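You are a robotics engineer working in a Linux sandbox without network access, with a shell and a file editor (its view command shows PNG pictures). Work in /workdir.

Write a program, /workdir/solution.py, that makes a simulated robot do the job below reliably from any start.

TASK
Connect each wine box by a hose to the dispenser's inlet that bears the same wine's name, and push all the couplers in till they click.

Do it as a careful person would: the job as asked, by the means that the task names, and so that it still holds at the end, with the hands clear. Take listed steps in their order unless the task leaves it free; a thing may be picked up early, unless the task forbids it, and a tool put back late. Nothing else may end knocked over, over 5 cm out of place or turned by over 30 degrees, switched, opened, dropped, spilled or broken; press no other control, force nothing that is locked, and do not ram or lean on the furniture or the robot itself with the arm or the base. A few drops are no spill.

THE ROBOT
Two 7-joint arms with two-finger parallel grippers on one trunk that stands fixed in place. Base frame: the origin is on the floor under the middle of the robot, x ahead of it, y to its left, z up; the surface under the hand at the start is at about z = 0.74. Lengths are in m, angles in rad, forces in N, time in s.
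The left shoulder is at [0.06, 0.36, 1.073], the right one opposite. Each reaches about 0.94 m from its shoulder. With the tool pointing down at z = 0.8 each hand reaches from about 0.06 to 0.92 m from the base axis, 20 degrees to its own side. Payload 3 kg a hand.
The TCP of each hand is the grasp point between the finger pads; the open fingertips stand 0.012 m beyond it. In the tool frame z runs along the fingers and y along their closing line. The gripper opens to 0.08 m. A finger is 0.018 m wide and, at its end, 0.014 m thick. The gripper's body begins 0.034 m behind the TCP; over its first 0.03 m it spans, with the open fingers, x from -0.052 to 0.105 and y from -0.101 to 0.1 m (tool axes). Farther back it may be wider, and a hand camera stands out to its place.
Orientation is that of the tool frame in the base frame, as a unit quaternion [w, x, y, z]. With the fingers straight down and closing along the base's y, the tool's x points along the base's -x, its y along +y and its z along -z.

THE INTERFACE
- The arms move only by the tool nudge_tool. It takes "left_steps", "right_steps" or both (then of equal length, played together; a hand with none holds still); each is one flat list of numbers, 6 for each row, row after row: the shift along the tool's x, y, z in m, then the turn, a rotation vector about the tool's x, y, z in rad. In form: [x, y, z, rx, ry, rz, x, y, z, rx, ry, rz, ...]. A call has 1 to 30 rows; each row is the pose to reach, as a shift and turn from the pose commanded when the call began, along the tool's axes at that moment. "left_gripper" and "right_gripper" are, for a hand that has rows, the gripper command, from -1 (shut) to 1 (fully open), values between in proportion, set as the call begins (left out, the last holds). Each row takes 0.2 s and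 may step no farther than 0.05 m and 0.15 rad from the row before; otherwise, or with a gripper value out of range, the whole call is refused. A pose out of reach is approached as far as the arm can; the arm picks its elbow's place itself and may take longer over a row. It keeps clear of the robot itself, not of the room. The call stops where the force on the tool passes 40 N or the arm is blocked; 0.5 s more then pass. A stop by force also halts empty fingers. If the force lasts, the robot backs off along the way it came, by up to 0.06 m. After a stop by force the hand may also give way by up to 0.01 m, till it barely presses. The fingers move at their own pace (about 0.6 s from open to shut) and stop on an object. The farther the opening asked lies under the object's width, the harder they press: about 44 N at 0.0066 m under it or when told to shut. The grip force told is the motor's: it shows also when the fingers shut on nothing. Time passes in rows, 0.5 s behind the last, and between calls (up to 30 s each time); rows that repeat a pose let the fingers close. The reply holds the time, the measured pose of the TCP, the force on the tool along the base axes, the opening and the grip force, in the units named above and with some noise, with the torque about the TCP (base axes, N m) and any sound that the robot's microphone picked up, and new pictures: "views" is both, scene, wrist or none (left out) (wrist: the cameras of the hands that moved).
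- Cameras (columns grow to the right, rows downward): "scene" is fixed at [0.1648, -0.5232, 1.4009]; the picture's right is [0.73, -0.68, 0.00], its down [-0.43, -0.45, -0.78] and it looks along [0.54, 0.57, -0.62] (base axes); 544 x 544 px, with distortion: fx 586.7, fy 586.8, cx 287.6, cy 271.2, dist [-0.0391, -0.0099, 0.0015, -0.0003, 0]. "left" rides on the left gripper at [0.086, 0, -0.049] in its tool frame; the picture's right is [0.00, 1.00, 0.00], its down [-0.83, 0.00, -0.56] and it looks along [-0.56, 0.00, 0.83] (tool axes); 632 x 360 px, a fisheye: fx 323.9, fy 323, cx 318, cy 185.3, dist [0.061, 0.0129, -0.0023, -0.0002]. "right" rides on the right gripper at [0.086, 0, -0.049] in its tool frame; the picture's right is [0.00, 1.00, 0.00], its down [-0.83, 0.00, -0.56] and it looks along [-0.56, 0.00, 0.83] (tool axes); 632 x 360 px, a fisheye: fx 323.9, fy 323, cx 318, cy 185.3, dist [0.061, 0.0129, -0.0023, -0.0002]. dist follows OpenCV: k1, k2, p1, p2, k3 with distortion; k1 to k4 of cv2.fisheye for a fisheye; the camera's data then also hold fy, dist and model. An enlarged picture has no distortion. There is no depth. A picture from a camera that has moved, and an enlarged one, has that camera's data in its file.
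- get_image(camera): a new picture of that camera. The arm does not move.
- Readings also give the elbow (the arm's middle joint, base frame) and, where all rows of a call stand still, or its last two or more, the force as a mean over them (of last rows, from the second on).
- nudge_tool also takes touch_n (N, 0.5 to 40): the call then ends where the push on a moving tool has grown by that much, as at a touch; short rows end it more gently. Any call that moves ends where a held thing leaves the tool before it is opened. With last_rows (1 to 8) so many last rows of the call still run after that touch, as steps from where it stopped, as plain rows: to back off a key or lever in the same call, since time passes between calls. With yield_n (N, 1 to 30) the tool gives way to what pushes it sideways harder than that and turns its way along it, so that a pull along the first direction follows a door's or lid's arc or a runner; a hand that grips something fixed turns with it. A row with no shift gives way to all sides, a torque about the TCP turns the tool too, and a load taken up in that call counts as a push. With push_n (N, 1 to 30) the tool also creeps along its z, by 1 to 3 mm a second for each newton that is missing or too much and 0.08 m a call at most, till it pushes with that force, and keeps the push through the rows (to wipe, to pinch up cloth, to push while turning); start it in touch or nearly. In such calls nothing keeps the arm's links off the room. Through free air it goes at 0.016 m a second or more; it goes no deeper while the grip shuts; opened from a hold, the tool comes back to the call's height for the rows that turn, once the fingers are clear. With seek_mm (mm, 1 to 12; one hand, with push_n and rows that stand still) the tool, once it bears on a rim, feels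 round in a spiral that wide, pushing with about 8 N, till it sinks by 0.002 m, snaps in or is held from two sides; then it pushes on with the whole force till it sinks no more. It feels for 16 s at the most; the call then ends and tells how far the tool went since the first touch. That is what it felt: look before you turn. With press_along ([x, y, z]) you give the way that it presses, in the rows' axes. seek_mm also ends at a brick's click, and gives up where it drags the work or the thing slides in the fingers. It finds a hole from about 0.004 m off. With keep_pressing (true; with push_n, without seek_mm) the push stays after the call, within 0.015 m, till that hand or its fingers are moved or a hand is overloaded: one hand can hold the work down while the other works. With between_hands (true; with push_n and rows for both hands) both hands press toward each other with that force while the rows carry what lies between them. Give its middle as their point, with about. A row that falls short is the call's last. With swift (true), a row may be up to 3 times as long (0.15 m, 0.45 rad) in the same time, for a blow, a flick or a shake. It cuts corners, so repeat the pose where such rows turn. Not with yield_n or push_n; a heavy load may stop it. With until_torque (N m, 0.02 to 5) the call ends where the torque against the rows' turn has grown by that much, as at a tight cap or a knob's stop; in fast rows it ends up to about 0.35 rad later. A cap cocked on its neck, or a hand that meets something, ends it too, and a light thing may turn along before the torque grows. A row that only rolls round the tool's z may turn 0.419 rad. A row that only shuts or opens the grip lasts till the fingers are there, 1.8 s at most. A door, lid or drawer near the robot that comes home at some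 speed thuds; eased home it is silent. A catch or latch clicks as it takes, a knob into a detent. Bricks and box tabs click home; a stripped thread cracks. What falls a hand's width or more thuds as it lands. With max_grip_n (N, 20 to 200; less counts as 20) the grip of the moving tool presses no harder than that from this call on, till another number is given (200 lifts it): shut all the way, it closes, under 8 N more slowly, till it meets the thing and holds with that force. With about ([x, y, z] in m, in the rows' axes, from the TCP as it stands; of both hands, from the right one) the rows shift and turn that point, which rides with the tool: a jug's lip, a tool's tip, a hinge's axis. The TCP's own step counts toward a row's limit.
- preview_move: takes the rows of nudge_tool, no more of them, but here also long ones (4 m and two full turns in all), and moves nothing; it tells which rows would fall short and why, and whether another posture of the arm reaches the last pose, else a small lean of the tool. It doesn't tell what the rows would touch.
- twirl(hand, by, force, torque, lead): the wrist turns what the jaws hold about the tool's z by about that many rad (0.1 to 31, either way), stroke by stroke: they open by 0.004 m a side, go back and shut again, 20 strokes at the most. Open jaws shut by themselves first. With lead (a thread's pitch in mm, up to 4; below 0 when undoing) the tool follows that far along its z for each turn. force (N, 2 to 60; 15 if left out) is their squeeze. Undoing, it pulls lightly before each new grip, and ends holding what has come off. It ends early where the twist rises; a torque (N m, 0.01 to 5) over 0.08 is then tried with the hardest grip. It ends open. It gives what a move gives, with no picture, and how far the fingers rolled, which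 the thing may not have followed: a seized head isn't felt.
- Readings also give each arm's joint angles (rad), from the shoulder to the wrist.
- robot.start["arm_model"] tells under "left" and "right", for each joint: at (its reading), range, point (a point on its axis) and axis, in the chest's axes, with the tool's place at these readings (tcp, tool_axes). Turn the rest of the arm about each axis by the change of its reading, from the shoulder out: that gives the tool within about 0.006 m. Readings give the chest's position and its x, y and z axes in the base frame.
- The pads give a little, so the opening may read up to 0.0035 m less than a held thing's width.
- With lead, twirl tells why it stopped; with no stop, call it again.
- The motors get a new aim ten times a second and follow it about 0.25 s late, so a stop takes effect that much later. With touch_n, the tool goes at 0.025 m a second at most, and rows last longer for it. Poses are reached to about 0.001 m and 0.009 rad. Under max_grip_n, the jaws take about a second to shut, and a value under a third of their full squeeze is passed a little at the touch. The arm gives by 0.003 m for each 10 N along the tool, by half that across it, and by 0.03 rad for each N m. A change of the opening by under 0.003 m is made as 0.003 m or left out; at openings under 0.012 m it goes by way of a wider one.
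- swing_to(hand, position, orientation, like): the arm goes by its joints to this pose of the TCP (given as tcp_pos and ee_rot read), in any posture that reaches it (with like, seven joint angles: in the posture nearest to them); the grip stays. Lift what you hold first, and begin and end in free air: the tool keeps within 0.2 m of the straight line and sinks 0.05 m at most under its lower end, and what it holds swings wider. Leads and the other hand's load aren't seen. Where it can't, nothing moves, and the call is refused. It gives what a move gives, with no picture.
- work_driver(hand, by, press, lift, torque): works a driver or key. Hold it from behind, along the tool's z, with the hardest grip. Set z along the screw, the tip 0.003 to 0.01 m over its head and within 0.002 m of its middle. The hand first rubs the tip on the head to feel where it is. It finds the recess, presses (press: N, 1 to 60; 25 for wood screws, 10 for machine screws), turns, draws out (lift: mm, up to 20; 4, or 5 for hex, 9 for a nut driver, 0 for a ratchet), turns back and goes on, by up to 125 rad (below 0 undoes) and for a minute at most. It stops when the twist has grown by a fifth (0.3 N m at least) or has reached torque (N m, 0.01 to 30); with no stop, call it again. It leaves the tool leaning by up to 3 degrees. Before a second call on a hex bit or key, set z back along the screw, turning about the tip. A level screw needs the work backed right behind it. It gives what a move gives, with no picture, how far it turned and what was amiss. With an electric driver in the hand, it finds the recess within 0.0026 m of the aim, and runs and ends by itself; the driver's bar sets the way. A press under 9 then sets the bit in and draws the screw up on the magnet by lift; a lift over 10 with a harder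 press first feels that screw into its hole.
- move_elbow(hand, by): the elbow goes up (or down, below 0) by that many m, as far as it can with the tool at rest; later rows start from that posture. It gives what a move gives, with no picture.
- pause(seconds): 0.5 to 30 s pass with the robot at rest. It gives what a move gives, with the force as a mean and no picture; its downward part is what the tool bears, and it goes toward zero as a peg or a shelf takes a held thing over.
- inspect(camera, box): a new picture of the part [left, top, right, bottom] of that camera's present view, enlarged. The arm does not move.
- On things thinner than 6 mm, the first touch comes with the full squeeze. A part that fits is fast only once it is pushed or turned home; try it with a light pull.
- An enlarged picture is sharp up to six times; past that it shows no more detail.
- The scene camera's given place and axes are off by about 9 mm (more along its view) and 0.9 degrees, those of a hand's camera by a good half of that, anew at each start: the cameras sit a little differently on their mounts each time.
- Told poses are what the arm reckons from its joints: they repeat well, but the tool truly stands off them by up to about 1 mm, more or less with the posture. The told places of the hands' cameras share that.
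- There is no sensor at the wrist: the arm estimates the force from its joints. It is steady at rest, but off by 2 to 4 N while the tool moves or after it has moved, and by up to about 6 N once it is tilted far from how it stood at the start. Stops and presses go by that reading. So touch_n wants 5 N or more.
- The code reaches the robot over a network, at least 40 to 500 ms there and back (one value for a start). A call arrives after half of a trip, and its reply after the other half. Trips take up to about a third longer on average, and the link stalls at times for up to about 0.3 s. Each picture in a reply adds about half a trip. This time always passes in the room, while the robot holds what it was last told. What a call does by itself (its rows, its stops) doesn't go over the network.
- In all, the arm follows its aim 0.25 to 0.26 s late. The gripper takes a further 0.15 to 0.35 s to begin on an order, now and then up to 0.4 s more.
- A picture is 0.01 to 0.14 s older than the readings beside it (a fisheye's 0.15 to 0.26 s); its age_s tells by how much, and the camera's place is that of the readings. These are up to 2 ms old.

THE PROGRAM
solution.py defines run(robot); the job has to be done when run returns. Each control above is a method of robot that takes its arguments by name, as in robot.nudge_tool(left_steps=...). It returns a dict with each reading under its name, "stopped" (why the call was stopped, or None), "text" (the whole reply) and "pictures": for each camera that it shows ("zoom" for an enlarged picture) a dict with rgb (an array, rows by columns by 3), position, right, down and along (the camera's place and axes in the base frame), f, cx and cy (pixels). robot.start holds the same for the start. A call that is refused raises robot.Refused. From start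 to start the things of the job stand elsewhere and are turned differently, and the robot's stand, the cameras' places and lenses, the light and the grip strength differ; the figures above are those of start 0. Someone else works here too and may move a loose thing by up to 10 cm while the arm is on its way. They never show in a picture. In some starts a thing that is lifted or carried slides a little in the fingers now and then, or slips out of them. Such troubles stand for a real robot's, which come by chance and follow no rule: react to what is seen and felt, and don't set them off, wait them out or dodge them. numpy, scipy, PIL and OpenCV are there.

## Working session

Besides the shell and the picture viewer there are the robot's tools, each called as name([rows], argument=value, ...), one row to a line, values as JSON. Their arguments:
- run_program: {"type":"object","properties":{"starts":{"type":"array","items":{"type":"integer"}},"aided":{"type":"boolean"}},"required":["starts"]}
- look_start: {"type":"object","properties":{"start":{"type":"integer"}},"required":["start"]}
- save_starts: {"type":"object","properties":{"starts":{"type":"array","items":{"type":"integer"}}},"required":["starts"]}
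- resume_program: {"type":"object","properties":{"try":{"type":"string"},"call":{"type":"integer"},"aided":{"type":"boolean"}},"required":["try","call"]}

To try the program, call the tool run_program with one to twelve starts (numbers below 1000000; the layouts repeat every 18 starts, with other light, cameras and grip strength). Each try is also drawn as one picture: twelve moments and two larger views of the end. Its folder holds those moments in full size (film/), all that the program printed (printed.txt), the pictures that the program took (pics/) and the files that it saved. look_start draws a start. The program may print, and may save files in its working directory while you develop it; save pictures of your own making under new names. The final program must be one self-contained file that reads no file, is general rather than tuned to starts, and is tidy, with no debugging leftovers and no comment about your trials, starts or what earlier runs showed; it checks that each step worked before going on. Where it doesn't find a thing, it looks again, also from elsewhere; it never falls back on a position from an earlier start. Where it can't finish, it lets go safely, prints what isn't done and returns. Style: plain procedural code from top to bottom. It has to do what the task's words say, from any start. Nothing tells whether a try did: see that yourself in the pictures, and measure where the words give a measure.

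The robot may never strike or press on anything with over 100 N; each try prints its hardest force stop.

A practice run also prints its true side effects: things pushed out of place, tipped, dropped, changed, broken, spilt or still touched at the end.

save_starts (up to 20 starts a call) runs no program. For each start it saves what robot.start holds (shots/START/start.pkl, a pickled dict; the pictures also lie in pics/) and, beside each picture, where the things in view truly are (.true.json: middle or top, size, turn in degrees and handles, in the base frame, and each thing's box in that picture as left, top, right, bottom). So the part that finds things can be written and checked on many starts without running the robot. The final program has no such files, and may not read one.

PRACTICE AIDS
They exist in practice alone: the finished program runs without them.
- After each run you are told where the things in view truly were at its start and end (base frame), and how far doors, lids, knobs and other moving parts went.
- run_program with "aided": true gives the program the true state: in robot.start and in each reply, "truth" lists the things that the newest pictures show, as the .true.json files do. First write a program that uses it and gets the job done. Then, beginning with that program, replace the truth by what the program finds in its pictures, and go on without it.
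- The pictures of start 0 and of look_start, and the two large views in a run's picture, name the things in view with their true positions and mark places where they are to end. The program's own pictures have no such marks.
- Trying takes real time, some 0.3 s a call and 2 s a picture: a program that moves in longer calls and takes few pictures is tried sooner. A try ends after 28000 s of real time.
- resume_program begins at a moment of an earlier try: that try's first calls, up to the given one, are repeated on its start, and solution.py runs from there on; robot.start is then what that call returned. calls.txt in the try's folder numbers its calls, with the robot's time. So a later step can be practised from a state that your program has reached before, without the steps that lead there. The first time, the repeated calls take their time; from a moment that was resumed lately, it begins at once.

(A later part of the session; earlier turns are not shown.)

```bash
cd /workdir && cat src/a_head.py src/b_camera.py src/c_sockets.py
```

```text
"""Connect each wine box to the dispenser's inlet of the same wine.

The hand cameras are calibrated on the sockets, and boxes and inlets are paired by their names.
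The boxes are eased back against the rail, which then takes the push.  For each hose, one hand
takes a coupler, lifts it till the hose hangs free of the others, lays the hose out on top of them
and draws it along until its far end shows itself by following.  The other hand takes that end,
and each coupler is lined up by sight and pushed in till it clicks.

Lengths are in m and angles in degrees.  A hand's stance is [x, y, z, yaw, lean, roll].
"""
import contextlib
import itertools

import cv2
import numpy as np
from scipy import ndimage
from scipy.optimize import least_squares, linear_sum_assignment, minimize
from scipy.spatial.transform import Rotation

SIDE = {"left": 1, "right": -1}
OTHER = {"left": "right", "right": "left"}
UP = np.array([0.0, 0.0, 1.0])
SHOULDER = np.array([0.06, 0.36, 1.073])
ELBOW_OUT = [-1.3, 0.9, 1.5, 2.43, -1.85, 0.9, -1.7]  # joint angles that keep the wrist well bent

# Sizes of the things.
TABLE = 0.74
SOCKET_Z = TABLE + 0.05
RING_RADIUS = 0.01105
BOX_DEPTH, BOX_WIDTH, BOX_HEIGHT = 0.17, 0.10, 0.135
DISPENSER_HEIGHT = 0.095
BODY_RADIUS, BODY_LENGTH = 0.009, 0.03
PIN_RADIUS, PIN_LENGTH = 0.0034, 0.013
HOSE_SPAN = 0.575  # between the middles of the two couplers of a straight hose
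WINES = 4

# A coupler is held with the fingers leaning forward, the TCP behind and above its body's middle.
LEAN, GRIP_BACK, GRIP_RISE = 35, 0.0045, 0.0075
NOMINAL_GRIP = np.array([0.0223, 0, 0.0248]), np.array([0.819, 0, 0.574])  # the pin's tip and way in the tool's axes

# Heights of the TCP: over the boxes, and with a hose in tow.
HIGH, LOW = TABLE + 0.165, TABLE + 0.085


# ---------------------------------------------------------------- cameras

def unit(v):
    return v / np.maximum(np.linalg.norm(v, axis=-1, keepdims=True), 1e-12)


def heading(yaw):
    """The level unit vector at this many degrees from the base's x."""
    yaw = np.radians(yaw)
    return np.stack([np.cos(yaw), np.sin(yaw), 0 * yaw], -1)


def bearing(v):
    return np.degrees(np.arctan2(v[..., 1], v[..., 0]))


def wrap(angle, period=360):
    return (angle + period / 2) % period - period / 2


def make_view(picture, hand, mount):
    """A picture with its camera's place, corrected by how the camera truly sits on its mount."""
    view = dict(picture, hand=hand)
    view["told"] = np.array(picture["position"], float), np.array([picture[k] for k in ("right", "down", "along")])
    view["rgb"] = np.asarray(picture["rgb"], np.float32)
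    return remount(view, mount)


def remount(view, mount):
    place, axes = view["told"]
    view["place"] = place + mount[:3] @ axes
    view["axes"] = Rotation.from_rotvec(mount[3:]).as_matrix().T @ axes
    return view


def project(view, points):
    """Pixels of base-frame points; points behind the camera land outside the picture."""
    x, y, z = np.moveaxis((points - view["place"]) @ view["axes"].T, -1, 0)
    if view.get("model") == "fisheye":
        radius = np.hypot(x, y) + 1e-9
        angle = np.minimum(np.arctan2(radius, z), 1.5)
        scale = angle * np.polyval([*view["dist"][::-1], 1], angle ** 2) / radius
    else:
        scale = 1 / np.maximum(z, 1e-6)
    return np.stack([view["cx"] + view["f"] * x * scale, view["cy"] + view.get("fy", view["f"]) * y * scale], -1)


def at_height(view, point, height):
    """Where the line of sight to this point is at that height."""
    way = point - view["place"]
    return view["place"] + way * (height - view["place"][2]) / way[2]


def pick(image, pixels):
    """The image's values at these pixels, and which of them lie inside it."""
    inside = (pixels >= 0).all(-1) & (pixels <= [image.shape[1] - 1, image.shape[0] - 1]).all(-1)
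    flat = np.clip(pixels.reshape(-1, 2), -1, 2000).astype(np.float32)
    grid = np.resize(flat, (len(flat) // 1024 + 1, 1024, 2))
    values = cv2.remap(image, grid, None, cv2.INTER_LINEAR, borderMode=cv2.BORDER_REPLICATE)
    return values.reshape(-1, *image.shape[2:])[:len(flat)].reshape(pixels.shape[:-1] + image.shape[2:]), inside


def sample(view, points, image=None):
    return pick(view["rgb"] if image is None else image, project(view, points))


def contrast(view, curves, image, step):
    """The colour change across each point of base-frame curves; nought outside the picture."""
    pixels = project(view, curves)
    across = step * unit(np.gradient(pixels, axis=-2))[..., ::-1] * [1, -1]
    (near, near_in), (far, far_in) = pick(image, pixels + across), pick(image, pixels - across)
    return np.linalg.norm(near - far, axis=-1) * near_in * far_in


def descend(misfit, guess, steps, *fixed):
    """The least misfit near a guess, sought with first steps of these sizes."""
    options = {"initial_simplex": np.vstack([guess, guess + np.diag(steps)]), "xatol": 0.01}
    return minimize(misfit, guess, fixed, "Nelder-Mead", options=options).x


# ---------------------------------------------------------------- sockets, boxes and names

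def on_face(centre, yaw, left, up):
    """Points on the upright face through centre that is met going along yaw."""
    return centre + np.multiply.outer(left, heading(yaw + 90)) + np.multiply.outer(up, UP)


def ring_score(view, grey, centres, yaw):
    """How much these points look like the middle of a pale ring with a dark hole on dark ground."""
    turn = np.linspace(0, 2 * np.pi, 10, endpoint=False)
    circle = on_face(np.zeros(3), yaw, np.cos(turn), np.sin(turn))
    hole, _ = sample(view, centres, grey)
    ring, _ = sample(view, centres[..., None, :] + 0.68 * RING_RADIUS * circle, grey)
    ground, inside = sample(view, centres[..., None, :] + 1.35 * RING_RADIUS * circle, grey)
    pale = ring.mean(-1) - ring.std(-1)
    dark = ground.mean(-1) + ground.std(-1)
    return inside.all(-1) * np.minimum(pale - dark, 2 * (pale - hole)) / (ring.mean(-1) + 15)


def fit_ring(view, centre, yaw):
    """The middle of the ring near centre, in the plane of its face; None where there is no ring."""
    grey = view["rgb"].mean(-1)
    turn = np.linspace(0, 2 * np.pi, 48, endpoint=False)
    radii = np.linspace(0.6, 1.4, 41) * RING_RADIUS
    for _ in range(3):
        values, inside = sample(view, on_face(centre, yaw, np.outer(np.cos(turn), radii), np.outer(np.sin(turn), radii)), grey)
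        if not inside.all():
            return None
        fall = np.maximum(-ndimage.gaussian_filter1d(values, 2, order=1, mode="nearest"), 1e-6) ** 4
        edge = fall @ radii / fall.sum(1)
        terms = np.column_stack([np.ones_like(turn), np.cos(turn), np.sin(turn), np.cos(2 * turn), np.sin(2 * turn)])
        weight = np.ones_like(turn)
        for _ in range(5):
            shape = np.linalg.lstsq(terms * weight[:, None], edge * weight, rcond=None)[0]
            miss = np.abs(terms @ shape - edge)
            weight = 1 / np.hypot(1, miss / 0.0003)
        centre = on_face(centre, yaw, shape[1], shape[2])
    if np.percentile(miss, 80) > 0.0006 or abs(shape[0] / RING_RADIUS - 1) > 0.25:
        return None
    return centre


def find_rings(view):
    """Open sockets in one picture, placed as if they were at the sockets' height."""
    x, y = np.meshgrid(np.arange(0.62, 0.9, 0.0014), np.arange(-0.62, 0.62, 0.0014), indexing="ij")
    grid = np.stack([x, y, np.full_like(x, SOCKET_Z)], -1)
    grey = view["rgb"].mean(-1)
    level, inside = sample(view, grid, grey)
    likely = inside & (sample(view, grid + 0.68 * RING_RADIUS * heading(90), grey)[0] > level + 5)
    likely &= sample(view, grid - 0.68 * RING_RADIUS * heading(90), grey)[0] > level + 5
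    if not likely.any():
        return []
    yaws = range(-40, 41, 10)
    scores = np.zeros((len(yaws),) + x.shape)
    for k, yaw in enumerate(yaws):
        scores[k][likely] = ring_score(view, grey, grid[likely], yaw)
    best = scores.max(0)
    fits = [fit_ring(view, grid[i, j], yaws[scores[:, i, j].argmax()])
            for i, j in np.argwhere((best > 0.25) & (best == ndimage.maximum_filter(best, 21)))]
    return [at_height(view, fit, SOCKET_Z) for fit in fits if fit is not None]


def gather(places, within, least):
    """Indices of the groups of places that lie together."""
    near = (np.abs(places[:, None] - places)[..., :2] < within).all(-1)
    groups = []
    while near.any() and near.sum(1).max() >= least:
        groups.append(np.flatnonzero(near[near.sum(1).argmax()]))
        near[groups[-1]] = near[:, groups[-1]] = False
    return groups


def calibrate(world, views):
    """Work out how the cameras sit on their mounts, from rings that many pictures share."""
    spread = np.tile([0.004, 0.004, 0.008, 0.008, 0.008, 0.008], 2)
    for within in ((0.04, 0.025), (0.008, 0.008)):
        sights = [(view, ring) for view in views for ring in find_rings(view)]
        places = np.reshape([ring for _, ring in sights], (-1, 3))
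        groups = gather(places, within, 3)
        if not groups:
            return
        seen = [(sights[i][0], project(*sights[i]), k) for k, group in enumerate(groups) for i in group]

        def misses(guess):
            for hand, mount in zip(SIDE, guess[:12].reshape(2, 6)):
                world["mount"][hand] = mount
            for view in views:
                remount(view, world["mount"][view["hand"]])
            rings = np.column_stack([guess[13:].reshape(-1, 2), np.full(len(groups), guess[12])])
            errors = [(project(view, rings[k]) - pixel) / 0.3 for view, pixel, k in seen]
            return np.r_[np.ravel(errors), guess[:12] / spread, (guess[12] - SOCKET_Z) / 0.0005]

        first = np.concatenate([*world["mount"].values(), [SOCKET_Z], *[np.median(places[g, :2], 0) for g in groups]])
        misses(least_squares(misses, first, loss="soft_l1", x_scale=0.01, ftol=1e-5).x)


def box_yaw(views, socket, yaws):
    """Which of these turns lays the outline of the box with this socket on its edges in the pictures."""
    foot, top = TABLE - SOCKET_Z, TABLE + BOX_HEIGHT - SOCKET_Z
    half = BOX_WIDTH / 2
    ends = [((0, -half, foot), (0, half, foot)), ((0, -half, top), (0, half, top))]
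    for side in (-half, half):
        ends += [((0, side, foot), (0, side, top)), ((0, side, top), (BOX_DEPTH, side, top))]
    edges = np.array([np.linspace(a, b, 30)[1:-1] for a, b in ends])
    curves = socket + np.einsum("yij,enj->yeni", Rotation.from_euler("z", yaws[:, None], degrees=True).as_matrix(), edges)
    changes = np.array([contrast(view, curves, cv2.GaussianBlur(view["rgb"], (0, 0), 0.8), 1) for view in views])
    return yaws[(changes / (changes + 25)).sum((0, 2, 3)).argmax()]


def ring_near(view, place, yaw):
    """The likeliest middle of a pale ring that is expected at this place."""
    ahead, left = (np.ravel(grid) for grid in np.meshgrid(*2 * [np.arange(-0.012, 0.0121, 0.0004)]))
    centres = on_face(place, yaw, left, 0 * left) + np.outer(ahead, heading(yaw))
    turn = np.linspace(0, 2 * np.pi, 24, endpoint=False)
    circle = RING_RADIUS * on_face(np.zeros(3), yaw, np.cos(turn), np.sin(turn))
    inner, outer = (sample(view, centres[:, None] + share * circle, view["rgb"].mean(-1))[0] for share in (0.85, 1.15))
    return centres[np.tanh(8 * (inner - outer) / (inner + outer + 10)).mean(1).argmax()]


def fit_mouth(view, place, yaw):
    """The place and yaw of the ring that fills an enlarged picture, and how sharply it stands out."""
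    turn = np.linspace(0, 2 * np.pi, 80, endpoint=False)

    def misfit(offsets, image, step):
        middle = place + offsets[:3] @ view["axes"] / 1000
        rim = on_face(middle, yaw + offsets[3], RING_RADIUS * np.cos(turn), RING_RADIUS * np.sin(turn))
        return -contrast(view, rim, image, step).mean()

    offsets = np.zeros(4)
    for step in (12, 4, 1.5):
        image = cv2.GaussianBlur(view["rgb"], (0, 0), step)
        offsets = descend(misfit, offsets, step * np.array([0.05, 0.05, 0.3, 0.3]), image, step)
    sharpness = misfit(offsets, image, step) / min(misfit(offsets, image, 12), -1)
    return place + offsets[:3] @ view["axes"] / 1000, yaw + offsets[3], sharpness


def locate_sockets(views, least):
    """The open sockets that so many of these pictures show; a box's has a bright face round it, an inlet a dark one."""
    sights = [(view, ring) for view in views for ring in find_rings(view)]
    places = np.reshape([ring for _, ring in sights], (-1, 3))
    sockets = []
    for group in sorted(gather(places, 0.006, least), key=lambda group: places[group[0], 0]):
        place, seen_in = np.median(places[group], 0), [sights[i][0] for i in group]
        if any(apart(place, socket["place"]) < 0.058 for socket in sockets):
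            continue  # a round letter of the name above a socket
        row = on_face(place, 0, np.array([-0.007, 0.007, -0.03, -0.025, 0.025, 0.03]), np.zeros(6))
        colours = np.array([sample(view, row)[0] for view in seen_in])
        box = np.median(colours[:, 2:] / (colours[:, :2].mean(1, keepdims=True) + 1), (0, 1)).max() > 0.45
        yaw = box_yaw(views, place, np.arange(-50, 50, 0.5)) if box else 0.0
        sockets.append({"place": place, "yaw": yaw, "box": box, "filled": False, "views": seen_in})
    return sockets


def name_likeness(box, inlet):
    """How well the letters over an inlet match those on a box."""
    def patch(view, socket, half, low, high, pixel):
        left, up = np.meshgrid(np.arange(half, -half, -pixel), np.arange(high, low, -pixel))
        return sample(view, on_face(socket["place"], socket["yaw"], left, up))[0]

    labels = [patch(view, inlet, 0.031, 0.021, 0.038, 0.0007) for view in inlet["views"]]
    fronts = [patch(view, box, 0.055, 0.02, 0.06, 0.0007 * scale) for view in box["views"] for scale in np.arange(0.9, 1.65, 0.05)]
    return max(cv2.matchTemplate(front, label, cv2.TM_CCOEFF_NORMED).max() for front in fronts for label in labels)


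def pair_by_name(sockets):
    """Each box with its inlet, under the names of the hands that plug them."""
    boxes, inlets = [s for s in sockets if s["box"]], [s for s in sockets if not s["box"]]
    likeness = np.array([[name_likeness(box, inlet) for inlet in inlets] for box in boxes])
    pairs = [(boxes[i], inlets[j]) for i, j in zip(*linear_sum_assignment(likeness, maximize=True))]
    return [dict(zip(SIDE, sorted(pair, key=lambda socket: -socket["place"][1]))) for pair in pairs]
```

```bash
cd /workdir && cat src/d_couplers.py src/e_motion.py src/f_room.py
```

```text
# ---------------------------------------------------------------- couplers

def tints(view):
    """How much paler, bluer and warmer than the table top each pixel is."""
    red, green, blue = np.moveaxis(np.log(view["rgb"] + 8), -1, 0)
    image = np.dstack([red, blue - green, red - green])
    x, y = np.meshgrid(np.arange(0.55, 0.75, 0.005), np.arange(-0.5, 0.5, 0.005))
    values, inside = sample(view, np.stack([x, y, np.full_like(x, TABLE)], -1), image)
    return image - np.median(values[inside] if inside.any() else image.reshape(-1, 3), 0)


def on_table(poses, ahead, left):
    """Points at a lying coupler's height, ahead and to the left of poses [x, y, yaw]."""
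    poses = np.asarray(poses, float)[..., None, :]
    points = ahead[..., None] * heading(poses[..., 2]) + left[..., None] * heading(poses[..., 2] + 90)
    return points + poses * [1, 1, 0] + (TABLE + BODY_RADIUS) * UP


def coupler_score(view, image, poses):
    """How much these poses look like a pale body on darker ground, how full it is, and how blue its collar."""
    def tint(ahead, left):
        grid = np.meshgrid(ahead, left)
        values, inside = sample(view, on_table(poses, grid[0].ravel() / 1000, grid[1].ravel() / 1000), image)
        return (values * inside.all(-1)[..., None, None]).reshape(-1, len(left), len(ahead), 3).mean(2)

    along = np.linspace(-13, 13, 7)
    lines, flanks = tint(along, [-7, -4, 4, 7])[..., 0], tint(along, [-11, 11])[..., 0]
    ends = tint([-13, 13], [-6, 0, 6])[..., 0].mean(1) - tint([-17.5, 17.5], [-6, 6])[..., 0].mean(1)
    collar = tint([-22, -19], [-2, 2])[..., 1].mean(1)
    return 2 * (lines.mean(1) - flanks.mean(1)) + ends + collar, lines.min(1) - flanks.min(1), collar


def find_couplers(view):
    """Poses [x, y, yaw] of the bodies of the couplers in one picture; the pin points along yaw."""
    image = tints(view)
    x, y = np.meshgrid(np.arange(0.46, 0.88, 0.002), np.arange(-0.72, 0.72, 0.002), indexing="ij")
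    values, inside = sample(view, np.stack([x, y, np.full_like(x, TABLE + BODY_RADIUS)], -1), image)
    blue = ndimage.gaussian_filter(values[..., 1] * inside, 1)
    steps = np.array(list(itertools.product(range(-2, 3), repeat=3)))
    fits = []
    for i, j in np.argwhere((blue > 0.15) & (blue == ndimage.maximum_filter(blue, 7))):
        yaws = np.arange(-180, 180, 6.0)
        poses = np.column_stack([[x[i, j], y[i, j]] + 0.02 * heading(yaws)[:, :2], yaws])
        for size in (2, 2, 1, 0.5, 0):
            score, fullness, collar = coupler_score(view, image, poses)
            best = score.argmax()
            poses = poses[best] + size * steps * [0.0007, 0.0007, 2]
        if score[best] > 1.5 and fullness[best] > 0.45 and collar[best] > 0.25:
            fits.append((score[best], poses[0]))
    found = []
    for _, pose in sorted(fits, key=lambda fit: -fit[0]):
        if all(apart(pose, other) > 0.015 for other in found):
            found.append(pose)
    return found


def apart(one, other):
    """The level distance between two places or poses."""
    return np.hypot(one[0] - other[0], one[1] - other[1])


def held_outline():
    """Edges of a held coupler as its hand's camera sees them: ahead of its front, to the left and up."""
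    def arc(ahead, radius, first, last):
        turn = np.radians(np.linspace(first, last, 16))
        return np.column_stack([np.linspace(*np.broadcast_to(ahead, 2), 16), radius * np.sin(turn), radius * np.cos(turn)])

    rim = [arc(0, BODY_RADIUS, *span) for span in ((-80, 0), (0, 80), (95, 150), (-150, -95))]
    flanks = [arc((-0.001, -0.008), BODY_RADIUS, turn, turn) for turn in (-84.7, 84.7)]
    pin = [arc(PIN_LENGTH, 0.0024, -60, 60)] + [arc((0.004, 0.01), PIN_RADIUS, turn, turn) for turn in (-88, 88)]
    groove = [arc(ahead, BODY_RADIUS, -50, 50) for ahead in (-0.012, -0.017)]
    return np.array(rim + flanks + pin + groove)


def fit_held(view, place, axes):
    """The held coupler's tip and direction in the tool's axes, and how well that fits the picture."""
    level = hand_axes(0, LEAN, 0).T
    outline = held_outline()

    def seat(offsets):
        turn = Rotation.from_euler("yz", offsets[..., 3:] * [-1, 1], degrees=True).as_matrix()
        middle = (offsets[..., :3] / 1000 + [GRIP_BACK, 0, -GRIP_RISE]) @ level.T
        return middle + BODY_LENGTH / 2 * (level @ turn)[..., 0], level @ turn

    def misfit(offsets, image, step, thin=1):
        front, frame = seat(offsets)
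        curves = front[..., None, None, :] + np.einsum("...ij,cnj->...cni", frame, outline[:, ::thin])
        change = contrast(view, place + curves @ axes.T, image, step)
        return -(change / (change + 15)).mean((-1, -2))

    soft, sharp = (cv2.GaussianBlur(view["rgb"], (0, 0), blur) for blur in (3, 1))
    fits = []
    for pitch, heights in itertools.product(range(-16, 17, 4), np.array_split(np.arange(-6, 9.1, 1.5), 3)):
        grid = np.array(list(itertools.product(np.arange(-9, 15, 0.5), (-0.6, 0, 0.6), heights, [pitch], (-3, 0, 3))))
        fits.append(descend(misfit, grid[misfit(grid, soft, 3, 3).argmin()], [0.3, 0.3, 1, 1.5, 1], soft, 3))
    best = sorted(fits, key=lambda fit: misfit(fit, sharp, 1))[:3]
    offsets = min([descend(misfit, fit, [0.1, 0.1, 0.3, 0.5, 0.3], sharp, 1) for fit in best], key=lambda fit: misfit(fit, sharp, 1))
    front, frame = seat(offsets)
    return front + PIN_LENGTH * frame[:, 0], frame[:, 0], -misfit(offsets, sharp, 1)


# ---------------------------------------------------------------- moving and looking

def hand_axes(yaw, lean, roll):
    """Tool axes with the camera side toward yaw, the fingers leaning that way, rolled about that heading."""
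    angles = np.stack(np.broadcast_arrays(yaw, roll, np.negative(lean)), -1)
    return Rotation.from_euler("ZXY", angles, degrees=True).as_matrix() @ np.diag([1.0, -1.0, -1.0])


def stance_of(hand, place, axes):
    yaw, roll, lean = Rotation.from_matrix(axes @ np.diag([1.0, -1.0, -1.0])).as_euler("ZXY", degrees=True)
    return np.array([*place, wrap(yaw - 90 * SIDE[hand]) + 90 * SIDE[hand], -lean, roll])


def tool(world, hand):
    w, x, y, z = world["now"][hand + "_ee_rot"]
    return np.array(world["now"][hand + "_tcp_pos"], float), Rotation.from_quat([x, y, z, w]).as_matrix()


def stance(world, hand):
    return stance_of(hand, *tool(world, hand))


def nudge(world, rows, **options):
    """Play rows ({hand: rows}) and keep the readings and what was heard."""
    steps = {hand + "_steps": [float(v) for v in np.ravel(own)] for hand, own in rows.items()}
    holding = [hand for hand in SIDE if holds(world, hand)]
    reply = world["robot"].nudge_tool(**steps, **options)
    world["now"] = {**world["now"], **reply}
    world["held_at"].update({hand: tool(world, hand)[0] for hand in holding})
    world["heard"] += " ".join(line for line in reply["text"].splitlines() if line.startswith("heard"))
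    trace(world, rows, options, reply)  #D
    return reply


def move(world, goals, step=0.04, turn=7, still=0, **options):
    """Go straight to these stances ({hand: stance}); tell whether nothing stopped the way."""
    starts = {hand: stance(world, hand) for hand in goals}
    ways = {hand: np.asarray(goals[hand]) - starts[hand] for hand in goals}
    count = int(max(max(np.linalg.norm(way[:3]) / step, np.abs(way[3:]).sum() / turn) for way in ways.values())) + 1
    shares = np.r_[np.arange(1, count + 1) / count, np.ones(still)]
    for part in np.array_split(shares, (len(shares) - 1) // 30 + 1):
        rows = {}
        for hand in goals:
            place, axes = tool(world, hand)
            path = starts[hand] + np.outer(part, ways[hand])
            turns = Rotation.from_matrix(axes.T @ hand_axes(*path[:, 3:].T)).as_rotvec()
            rows[hand] = np.hstack([(path[:, :3] - place) @ axes, turns])
        if nudge(world, rows, **options)["stopped"]:
            return False
        if any(np.linalg.norm(tool(world, hand)[0] - (starts[hand] + part[-1] * ways[hand])[:3]) > 0.012 for hand in goals):
            return False
    return True


def shift(world, hand, by, **options):
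    return move(world, {hand: stance(world, hand) + [*by, 0, 0, 0]}, **options)


def rise(world, hand, height):
    """Go straight up to this height, unless the hand is there already."""
    place, _ = tool(world, hand)
    return place[2] > height - 0.003 or shift(world, hand, (height - place[2]) * UP)


def at_level(goal, height):
    return np.r_[goal[:2], height, goal[3:]]


def bend_wrist(world, hand):
    """Lower the elbow outward before the wrist gets so straight that it would flip over."""
    joints = world["now"][hand + "_joint angles"]
    if 0 < joints[5] < 0.4 and joints[4] < -1:
        world["now"] = {**world["now"], **world["robot"].move_elbow(hand=hand, by=-0.04)}
        say("elbow", hand, np.array(joints), np.array(world["now"][hand + "_joint angles"]))  #D


def reset_posture(world, hand):
    """Swing an empty arm that stands high in free air to its best posture, with the hand ending where it is."""
    now = world["now"]
    if now[hand + "_joint angles"][5] < 0.55 and now[hand + "_tcp_pos"][2] > HIGH + 0.06:
        pose = {"position": list(now[hand + "_tcp_pos"]), "orientation": list(now[hand + "_ee_rot"])}
        with contextlib.suppress(world["robot"].Refused):
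            world["now"] = {**now, **world["robot"].swing_to(hand=hand, like=ELBOW_OUT, **pose)}
        say("swing", hand, np.array(now[hand + "_joint angles"]), np.array(world["now"][hand + "_joint angles"]))  #D


def hover(world, goals, **options):
    """Take empty hands to these stances by a way that leads over the boxes; an idle hand makes room."""
    for hand, goal in list(goals.items()):
        idle = OTHER[hand]
        crowding = 0.47 - SIDE[hand] * (goal[1] - tool(world, idle)[0][1])
        if idle not in goals and not holds(world, idle) and crowding > 0:
            now = stance(world, idle)
            goals[idle] = np.r_[now[0], now[1] + SIDE[idle] * crowding, max(now[2], HIGH), now[3:]]
    for hand in goals:
        rise(world, hand, HIGH)
        bend_wrist(world, hand)
    return move(world, goals, **options)


def set_fingers(world, hand, gap, **options):
    nudge(world, {hand: np.zeros(6)}, **{hand + "_gripper": gap / 0.04 - 1}, **options)


def finger_gap(world, hand):
    return world["now"][hand + "_finger_gap"]


def holds(world, hand):
    return finger_gap(world, hand) > 0.003 and world["now"][hand + "_grasp_force"] > 8


def look(world, hand):
    picture = world["robot"].get_image(camera=hand)["pictures"][hand]
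    return make_view(picture, hand, world["mount"][hand])


def look_closer(world, view, point, half):
    """An enlarged picture round this point, from the camera that took the view."""
    height, width = view["rgb"].shape[:2]
    u, v = np.clip(project(view, point), half, [width - half, height - half]).astype(int).tolist()
    reply = world["robot"].inspect(camera=view["hand"], box=[u - half, v - half, u + half, v + half])
    return make_view(reply["pictures"]["zoom"], view["hand"], world["mount"][view["hand"]])


def mirrored(hand, x, y, z, yaw, lean):
    return np.array([x, SIDE[hand] * y, z, SIDE[hand] * yaw, lean, 0])


# ---------------------------------------------------------------- room for the hand

def hand_hull(stances, gaps=None):
    """Points on the outside of the gripper in these stances; with gaps, on its opened fingers too."""
    bar = np.linspace(-0.101, 0.101, 13)
    body = [(x, y, z) for half, z in ((0.017, -0.034), (0.025, -0.07), (0.025, -0.11)) for x in (-half, half) for y in bar]
    body += [(x, y, z) for x, z in ((-0.052, -0.046), (-0.052, -0.084)) for y in (-0.025, -0.008, 0.008, 0.025)]
    body += [(x, y, z) for x, z in ((0.0965, -0.052), (0.112, -0.071), (0.077, -0.065)) for y in (-0.013, 0.013)]
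    points = np.broadcast_to(body, (len(stances), len(body), 3))
    if gaps is not None:
        finger = [(x, y, z) for x, z in ((0.009, 0.012), (0, 0.012), (-0.009, 0.012), (-0.009, 0)) for y in (0, 0.007, 0.014)]
        finger = np.array(finger + [(-0.011, 0.026, -0.02), (0.011, 0.026, -0.02)]) + np.reshape(gaps, (-1, 1, 1)) * [0, 0.5, 0]
        points = np.concatenate([points, finger, finger * [1, -1, 1]], 1)
    return stances[:, None, :3] + points @ hand_axes(*stances[:, 3:].T).transpose(0, 2, 1)


def standing_blocks(sockets):
    """The boxes, the dispenser and the plugged couplers, as (place, yaw, near end, far end, half width, top)."""
    blocks = [(s["place"], s["yaw"], 0, BOX_DEPTH, BOX_WIDTH / 2, TABLE + (BOX_HEIGHT if s["box"] else DISPENSER_HEIGHT)) for s in sockets]
    return blocks + [(s["place"], s["yaw"], -0.05, 0, BODY_RADIUS, SOCKET_Z + BODY_RADIUS) for s in sockets if s["filled"]]


def lying_blocks(couplers):
    places = [(np.r_[pose[:2], 0], pose[2]) for pose in couplers]
    bodies = [(*place, -BODY_LENGTH / 2, BODY_LENGTH / 2, BODY_RADIUS, TABLE + 2 * BODY_RADIUS) for place in places]
    return bodies + [(*place, -0.025, 0.028, PIN_RADIUS, TABLE + BODY_RADIUS + PIN_RADIUS) for place in places]


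def clearance(points, blocks):
    """How far each set of points keeps from the blocks; below nought where it enters one."""
    least = np.full(points.shape[:-2], 1.0)
    for place, yaw, near, far, half, top in blocks:
        ahead, left = (points - place) @ heading(yaw), (points - place) @ heading(yaw + 90)
        outside = np.maximum(np.maximum(near - ahead, ahead - far), np.maximum(np.abs(left) - half, points[..., 2] - top))
        least = np.minimum(least, outside.min(-1))
    return least


def spare_reach(hand, stances):
    """How much farther the arm could stretch in these stances; below nought where it falls short."""
    along = hand_axes(*np.moveaxis(stances[..., 3:], -1, 0))[..., 2]
    wrist = stances[..., :3] - 0.207 * along - SHOULDER * [1, SIDE[hand], 1]
    axial = (wrist * along).sum(-1)
    spare = 0.71 - np.hypot(axial, np.linalg.norm(wrist - axial[..., None] * along, axis=-1) - 0.088)
    return np.where(np.abs(SIDE[hand] * stances[..., 3] - 50) <= 95, spare, -1)


def on_hose(view, points):
    """Which of these points have a hose or a coupler at them: something paler and warmer than its surroundings."""
    if "hoses" not in view:
        surroundings = cv2.medianBlur(view["rgb"].astype(np.uint8), 51)
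        red, green, _ = np.moveaxis(np.log((view["rgb"] + 8) / (surroundings + 8.0)), -1, 0)
        view["hoses"] = np.float32((red > 0.17) & (red - green > 0.07))
    values, inside = sample(view, points, view["hoses"])
    return inside & (values > 0.5)


def clutter_round(view, pose):
    """The points round a lying coupler that other hoses cover."""
    ahead, left = (np.ravel(grid) for grid in np.meshgrid(np.arange(-0.13, 0.061, 0.002), np.arange(-0.06, 0.061, 0.002)))
    own = (np.abs(left) < np.where(np.abs(ahead) < 0.019, 0.0125, np.maximum(0.007, -0.18 * ahead))) & (ahead < 0.031)
    points = on_table(pose, ahead, left)
    return points[on_hose(view, points) & ~own]


def raised_hoses(sockets):
    """Points on the stretch of each plugged hose that stands off the table."""
    stretches = [s["place"] - np.outer(np.arange(0.04, 0.115, 0.003), heading(s["yaw"])) for s in sockets if s["filled"]]
    return np.reshape(stretches, (-1, 3))


def crossings(world, view, pose):
    """How far ahead of a lying coupler's middle other hoses cross its line."""
    ahead = np.arange(-0.06, 0.05, 0.002)
    left, right = (ahead[on_hose(view, on_table(pose, ahead, np.full_like(ahead, lane)))] for lane in (0.015, -0.015))
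    seen = np.add.outer(left, right)[np.abs(np.subtract.outer(left, right)) < 0.02] / 2
    raised = raised_hoses(world["sockets"]) - np.r_[pose[:2], 0]
    return np.unique(np.r_[seen, (raised @ heading(pose[2]))[np.abs(raised @ heading(pose[2] + 90)) < 0.012]].round(3))


def swept(points, stances, gaps, near, far):
    """How many of these points the fingers sweep as they shut in each stance, between near and far ahead of the TCP."""
    ahead, left = (((points - stances[:, None, :3]) * heading(stances[:, 3:4] + turn)).sum(-1) for turn in (0, 90))
    return ((np.abs(left) < gaps[:, None] / 2 + 0.015) & (ahead > near) & (ahead < far)).sum(1)


def best_grip(world, hand, pose, couplers, view, holds_at):
    """The best stance and opening to grip at one of these places (behind a coupler's middle, raised); None where there is no room.

    The hand lines up with the coupler where it can, else it comes askew and its fingers turn the
    coupler as they shut.  They keep off other hoses, or grip high enough to pass over one that lies alongside.
    """
    choices = itertools.product(range(-65, 66, 5), (25, LEAN, 42, 49), (0.023, 0.027, 0.034, 0.045, 0.06, 0.08), (-0.005, 0, 0.005), holds_at)
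    twist, lean, gaps, aside, back, rise = np.array([(*choice[:-1], *choice[-1]) for choice in choices]).T
    yaws = wrap(pose[2] + twist - 90 * SIDE[hand]) + 90 * SIDE[hand]
    stances = np.column_stack([on_table(pose, -back, aside * gaps / 0.05) + np.outer(GRIP_RISE + rise, UP), yaws, lean, 0 * lean])
    cost = (twist / 30) ** 2 + ((lean - LEAN) / 12) ** 2 + 10 * gaps + 40 * np.abs(aside) + 400 * rise + 80 * (back - GRIP_BACK)
    needed = 0.02 + 0.015 * np.abs(np.sin(np.radians(twist))) + 0.1 * (back - GRIP_BACK)
    reach = spare_reach(hand, stances)
    cost += 100 * np.maximum(0.01 - reach, 0)
    fit = (reach > 0) & (gaps * np.cos(np.radians(twist)) > needed)
    stances, twist, gaps, rise, cost = (values[fit] for values in (stances, twist, gaps, rise, cost))

    others = lying_blocks([c for c in couplers if 0.01 < apart(c, pose) < 0.16])
    hull = hand_hull(stances, gaps)
    between = on_table(stances[:, [0, 1, 3]], np.zeros(9), np.linspace(-0.5, 0.5, 9) * gaps[:, None])
    room = np.min([clearance(hull, standing_blocks(world["sockets"])) - 0.003, clearance(hull, others + lying_blocks([pose])) - 0.001,
                   clearance(between, others) - 0.003], 0)
    across = on_table(pose, *(np.ravel(grid) for grid in np.meshgrid(crossings(world, view, pose), np.linspace(-0.03, 0.03, 13))))
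    straddling = swept(np.vstack([across, raised_hoses(world["sockets"])]), stances, gaps, -0.012, 0.016) > 0
    cost += 200 * np.maximum(0.003 - room, 0) + 100 * ((room < 0) | straddling)
    clutter = clutter_round(view, pose)
    cost += np.where(rise > 0, 3, 12) * np.minimum(swept(clutter, stances, gaps, -0.006, 0.01) / 12, 1)
    cost += np.minimum(swept(clutter, stances, gaps, -0.025, 0.015) / 40, 1)
    for tried in world["tried"]:
        cost += 3 * (np.hypot(*(stances - tried)[:, :2].T) < 0.02) * (1 + (np.abs(stances[:, 3] - tried[3]) < 12))
    if not (cost < 100).any():
        return None
    best = cost.argmin()
    return {"stance": stances[best], "twist": twist[best], "gap": gaps[best], "cost": cost[best], "pull": 0}


def plan_grasp(world, hand, pose, couplers, view):
    """How to take a coupler; one that lies under another hose or in a tight spot is first pulled clear by its own hose."""
    across = crossings(world, view, pose)
    free = not ((across > -0.022) & (across < 0.034)).any()
    plan = free and best_grip(world, hand, pose, couplers, view, [(GRIP_BACK, 0), (GRIP_BACK, 0.005)])
    if plan:
        return plan
    pull = 0.055 - across[(across > -0.05) & (across < 0.034)].min(initial=0.045)
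    plan = best_grip(world, hand, pose, couplers, view, [(max(pull - 0.025, 0.035) + more, 0) for more in (0, 0.012, 0.024)])
    return plan and {**plan, "pull": pull, "cost": plan["cost"] + 2}


def free_spot(world, hand, view, near):
    """A pose near this one, on bare table, where a coupler can be taken with the hand in line."""
    middle = np.mean([s["place"][1] for s in world["sockets"] if not s["box"]])
    ys = np.clip(near[1], middle - 0.45, middle + 0.45) + np.arange(-0.08, 0.081, 0.01)
    poses = np.array(list(itertools.product(np.arange(0.605, 0.71, 0.01), ys, SIDE[hand] * np.arange(0, 91, 15))))
    stances = np.column_stack([on_table(poses, np.zeros(1), np.zeros(1))[:, 0] + GRIP_RISE * UP, poses[:, 2], np.outer(np.ones(len(poses)), [LEAN, 0])])
    room = np.minimum(clearance(hand_hull(stances, np.full(len(poses), 0.04)), standing_blocks(world["sockets"])), spare_reach(hand, stances))
    ahead, left = (np.ravel(grid) for grid in np.meshgrid(np.arange(-0.03, 0.031, 0.004), np.arange(-0.032, 0.033, 0.004)))
    cost = 30 * on_hose(view, on_table(poses, ahead, left)).mean(1) + 100 * np.maximum(0.02 - room, 0)
    cost += 10 * np.hypot(*(poses - near)[:, :2].T) + np.abs(wrap(poses[:, 2] - near[2])) / 60
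    if holds(world, OTHER[hand]):
        cost += 200 * np.maximum(np.hypot(*(poses[:, :2] - tool(world, OTHER[hand])[0][:2]).T) - HOSE_SPAN + 0.02, 0)
    return poses[cost.argmin()]


def line_up(hand, socket, grip, short, roll):
    """The stance that sets the held pin on the socket's axis, with its tip this far short of the mouth."""
    tip, way = grip
    righting = Rotation.align_vectors([hand_axes(0, LEAN, 0)[0]], [way])[0].as_matrix()
    axes = hand_axes(socket["yaw"], LEAN, roll) @ righting
    return stance_of(hand, socket["place"] - short * heading(socket["yaw"]) - axes @ tip, axes)


def plug_room(sockets, hand, socket, grip=NOMINAL_GRIP):
    """The roll about the pin that suits this socket best, and the room that the hand then has."""
    rolls = np.arange(-21, 22, 3)
    stances = np.array([line_up(hand, socket, grip, -PIN_LENGTH, roll) for roll in rolls])
    room = clearance(hand_hull(stances), standing_blocks(sockets))
    best = np.argmax(np.minimum(room, 0.012) + 3 * np.minimum(spare_reach(hand, stances), 0.004) - 0.0001 * np.abs(rolls))
    return rolls[best], room[best]
```

```bash
cd /workdir && cat src/g_boxes.py src/z_main.py
```

```text
# ---------------------------------------------------------------- the table and the boxes

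def overview(hand):
    return mirrored(hand, 0.59, 0.22, TABLE + 0.26, 0, 40)


def look_from(world, x, y, height, yaw, lean):
    """One picture from each hand, the left one in this stance and the right one in its mirror image."""
    hover(world, {hand: mirrored(hand, x, y, TABLE + height, yaw, lean) for hand in SIDE}, still=3)
    return [look(world, hand) for hand in SIDE]


def first_look(world):
    """Calibrate the cameras and find all sockets, looking from more places while some are missing."""
    views = [make_view(world["robot"].start["pictures"][hand], hand, np.zeros(6)) for hand in SIDE]
    for place in ((0.58, 0.16, 0.22, 180, -10), (0.6, 0.28, 0.165, 180, -25), (0.6, 0.3, 0.22, 120, 10)):
        views += look_from(world, *place)
    for x, y in ((0.58, 0.26), (0.58, 0.15), (0.55, 0.36)):
        views += look_over(world) + look_from(world, x, y, 0.2, 0, 55)
        calibrate(world, views)
        world["sockets"] = locate_sockets(views[8:], 2)
        if sorted(socket["box"] for socket in world["sockets"]) == [False] * WINES + [True] * WINES:
            return views[-4:-2]
    return None


def look_over(world):
    hover(world, {hand: overview(hand) for hand in SIDE})
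    for hand in SIDE:
        reset_posture(world, hand)
    move(world, {hand: overview(hand) for hand in SIDE}, still=3)
    return [look(world, hand) for hand in SIDE]


def update_sockets(world, views):
    """Follow the boxes that have moved, and note sockets that are open again."""
    open_now = locate_sockets(views, 1)
    for box in (True, False):
        known = [socket for socket in world["sockets"] if socket["box"] == box]
        seen = [socket for socket in open_now if socket["box"] == box]
        gaps = np.reshape([apart(k["place"], s["place"]) + 0.02 * k["filled"] for k in known for s in seen], (len(known), -1))
        for i, j in zip(*linear_sum_assignment(gaps)):
            if gaps[i, j] < (0.13 if box and not known[i]["filled"] else 0.03):
                known[i].update(place=seen[j]["place"], yaw=seen[j]["yaw"], filled=False)


def lying_couplers(world, views):
    """The couplers that lie on the table, each from the view that sees it most nearly from above."""
    taken = [s["place"] - 0.015 * heading(s["yaw"]) for s in world["sockets"] if s["filled"]]
    taken += [tool(world, hand)[0] - GRIP_RISE * UP for hand in SIDE if holds(world, hand)]
    sights = [(view, pose) for view in views for pose in find_couplers(view)]
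    couplers = []
    for view, pose in sorted(sights, key=lambda sight: apart(sight[0]["place"], sight[1])):
        middle = np.r_[pose[:2], TABLE + BODY_RADIUS]
        on_a_face = clearance(middle[None], standing_blocks([{**s, "filled": False} for s in world["sockets"]])) < 0.003
        off_table = any(apart(at_height(view, middle, place[2]), place) < 0.018 for place in taken)
        if not on_a_face and not off_table and all(apart(pose, other) > 0.015 for other in couplers):
            couplers.append(pose)
    return couplers


def way_to_rail(world, box):
    """How far a box can slide along its length; the rail runs behind the dispenser."""
    rail = np.median([s["place"][0] for s in world["sockets"] if not s["box"]]) + BOX_DEPTH
    ahead, aside, _ = heading(box["yaw"])
    return (rail - box["place"][0] - BOX_WIDTH / 2 * abs(aside)) / ahead - BOX_DEPTH


def turned(box, yaw):
    """The box after it has been turned toward square about its hindmost corner."""
    def corner(angle):
        return BOX_DEPTH * heading(angle) - np.sign(box["yaw"]) * BOX_WIDTH / 2 * heading(angle + 90)

    return {**box, "place": box["place"] + corner(box["yaw"]) - corner(yaw), "yaw": yaw}


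def yaw_for_plugging(world, hand, box):
    """The box's yaw, or the nearest one at which its neighbours leave the hand room to plug it."""
    others = [s for s in world["sockets"] if s is not box]
    for yaw in np.linspace(box["yaw"], box["yaw"] / 3, 11):
        trial = turned(box, yaw)
        if plug_room(others + [trial], hand, trial)[1] > (0.005 if yaw == box["yaw"] else 0.011):
            break
    return yaw


def ease_box(world, box):
    """Ease a box back with two fingers as far as there is room, or turn it at the rail; tell whether it did."""
    hand = "left" if box["place"][1] > 0 else "right"
    along, yaw = heading(box["yaw"]), np.clip(box["yaw"], -10, 10)
    touch = box["place"] + 0.012 * UP - (0.013 + 0.034 * abs(np.tan(np.radians(box["yaw"] - yaw)))) * along
    depths = np.arange(-0.02, max(way_to_rail(world, box), 0) + 0.001, 0.001)
    path = np.column_stack([touch + np.outer(depths, along), np.outer(np.ones_like(depths), [yaw, LEAN, 0])])
    others = standing_blocks([s for s in world["sockets"] if s is not box])
    depth = max(depths[np.cumprod(clearance(hand_hull(path), others) > 0.005) > 0], default=-1)
    settled = all(way_to_rail(world, s) < 0.006 for s in world["sockets"] if s["box"] and not s["filled"])
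    aim = yaw_for_plugging(world, hand, box) if settled and depth > -0.002 else box["yaw"]
    if depth < 0.005 and aim == box["yaw"]:
        return False
    say("ease", hand, box["place"], box["yaw"], "depth", depth, "aim", aim)  #D
    hover(world, {hand: at_level(path[0], HIGH)}, **{hand + "_gripper": 0.0})
    arrived = move(world, {hand: path[0]}, step=0.02, touch_n=12)
    if arrived:
        move(world, {hand: np.r_[touch + (depth + 0.002) * along, yaw, LEAN, 0]}, step=0.003, touch_n=22)
        box["place"] = box["place"] + np.clip((tool(world, hand)[0] - touch) @ along, 0, max(depth, 0)) * along
        if aim != box["yaw"]:
            swing_box(world, hand, box, aim)
    shift(world, hand, -0.02 * along)
    return arrived


def swing_box(world, hand, box, yaw):
    """Press a box against the rail and draw its front sideways till it stands at this yaw."""
    goal, along = turned(box, yaw), heading((box["yaw"] + yaw) / 2)
    aside = goal["place"] - box["place"]
    shares = np.r_[np.zeros(4), np.linspace(0, 1, 20), np.ones(4)]
    _, axes = tool(world, hand)
    rows = np.outer(shares, np.r_[(aside - (aside @ along) * along) @ axes, 0, 0, 0])
    nudge(world, {hand: rows}, push_n=17, press_along=(along @ axes).tolist())
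    box.update(goal)


def settle_boxes(world, views):
    """Get the boxes that are still to be plugged against the rail; return pictures of the table as it then is."""
    for _ in range(4):
        update_sockets(world, views)
        boxes = [s for s in world["sockets"] if s["box"] and not s["filled"]]
        pushes = 0
        while pushes < 8 and any(ease_box(world, box) for box in sorted(boxes, key=lambda s: s["place"][0])):
            pushes += 1
        if not pushes:
            return views
        views = look_over(world)
    update_sockets(world, views)
    return views


# ---------------------------------------------------------------- the job

def plugging_turn(world, pair):
    """Half-done pairs come first, then short loops near the middle, so that later hoses have few of them to get past."""
    middle = np.mean([s["place"][1] for s in world["sockets"] if not s["box"]])
    left, right = (socket["place"][1] - middle for socket in pair.values())
    return left - right + 0.2 * abs(left + right) - ends_in(pair)


def unfinished(world):
    return sorted([pair for pair in world["pairs"] if ends_in(pair) < 2], key=lambda pair: plugging_turn(world, pair))


def run(robot):
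    world = {"robot": robot, "now": robot.start, "heard": "", "mount": {hand: np.zeros(6) for hand in SIDE},
             "sockets": [], "pairs": [], "grip": {}, "held_at": {}, "spare": [], "tried": []}
    views = first_look(world)
    if views is None:
        print("Not done: I could not find all boxes and inlets, so no hose is connected.")
        return
    world["pairs"] = pair_by_name(world["sockets"])
    for _ in range(WINES + 6):
        try:
            views = settle_boxes(world, views)
            say("=== pair", [s["place"][1] for s in unfinished(world)[0].values()])  #D
            connect(world, unfinished(world), views)
        except robot.Refused as refusal:
            print("A move was refused:", refusal)
        for hand in SIDE:
            put_aside(world, hand)
        views = look_over(world)
        update_sockets(world, views)
        if not unfinished(world):
            print("Done: every box is connected to its inlet, and each coupler has clicked.")
            return
    for pair in unfinished(world):
        box = next(socket for socket in pair.values() if socket["box"])
        print(f"Not done: the box at y = {box['place'][1]:.2f} m is not connected to its inlet.")
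```

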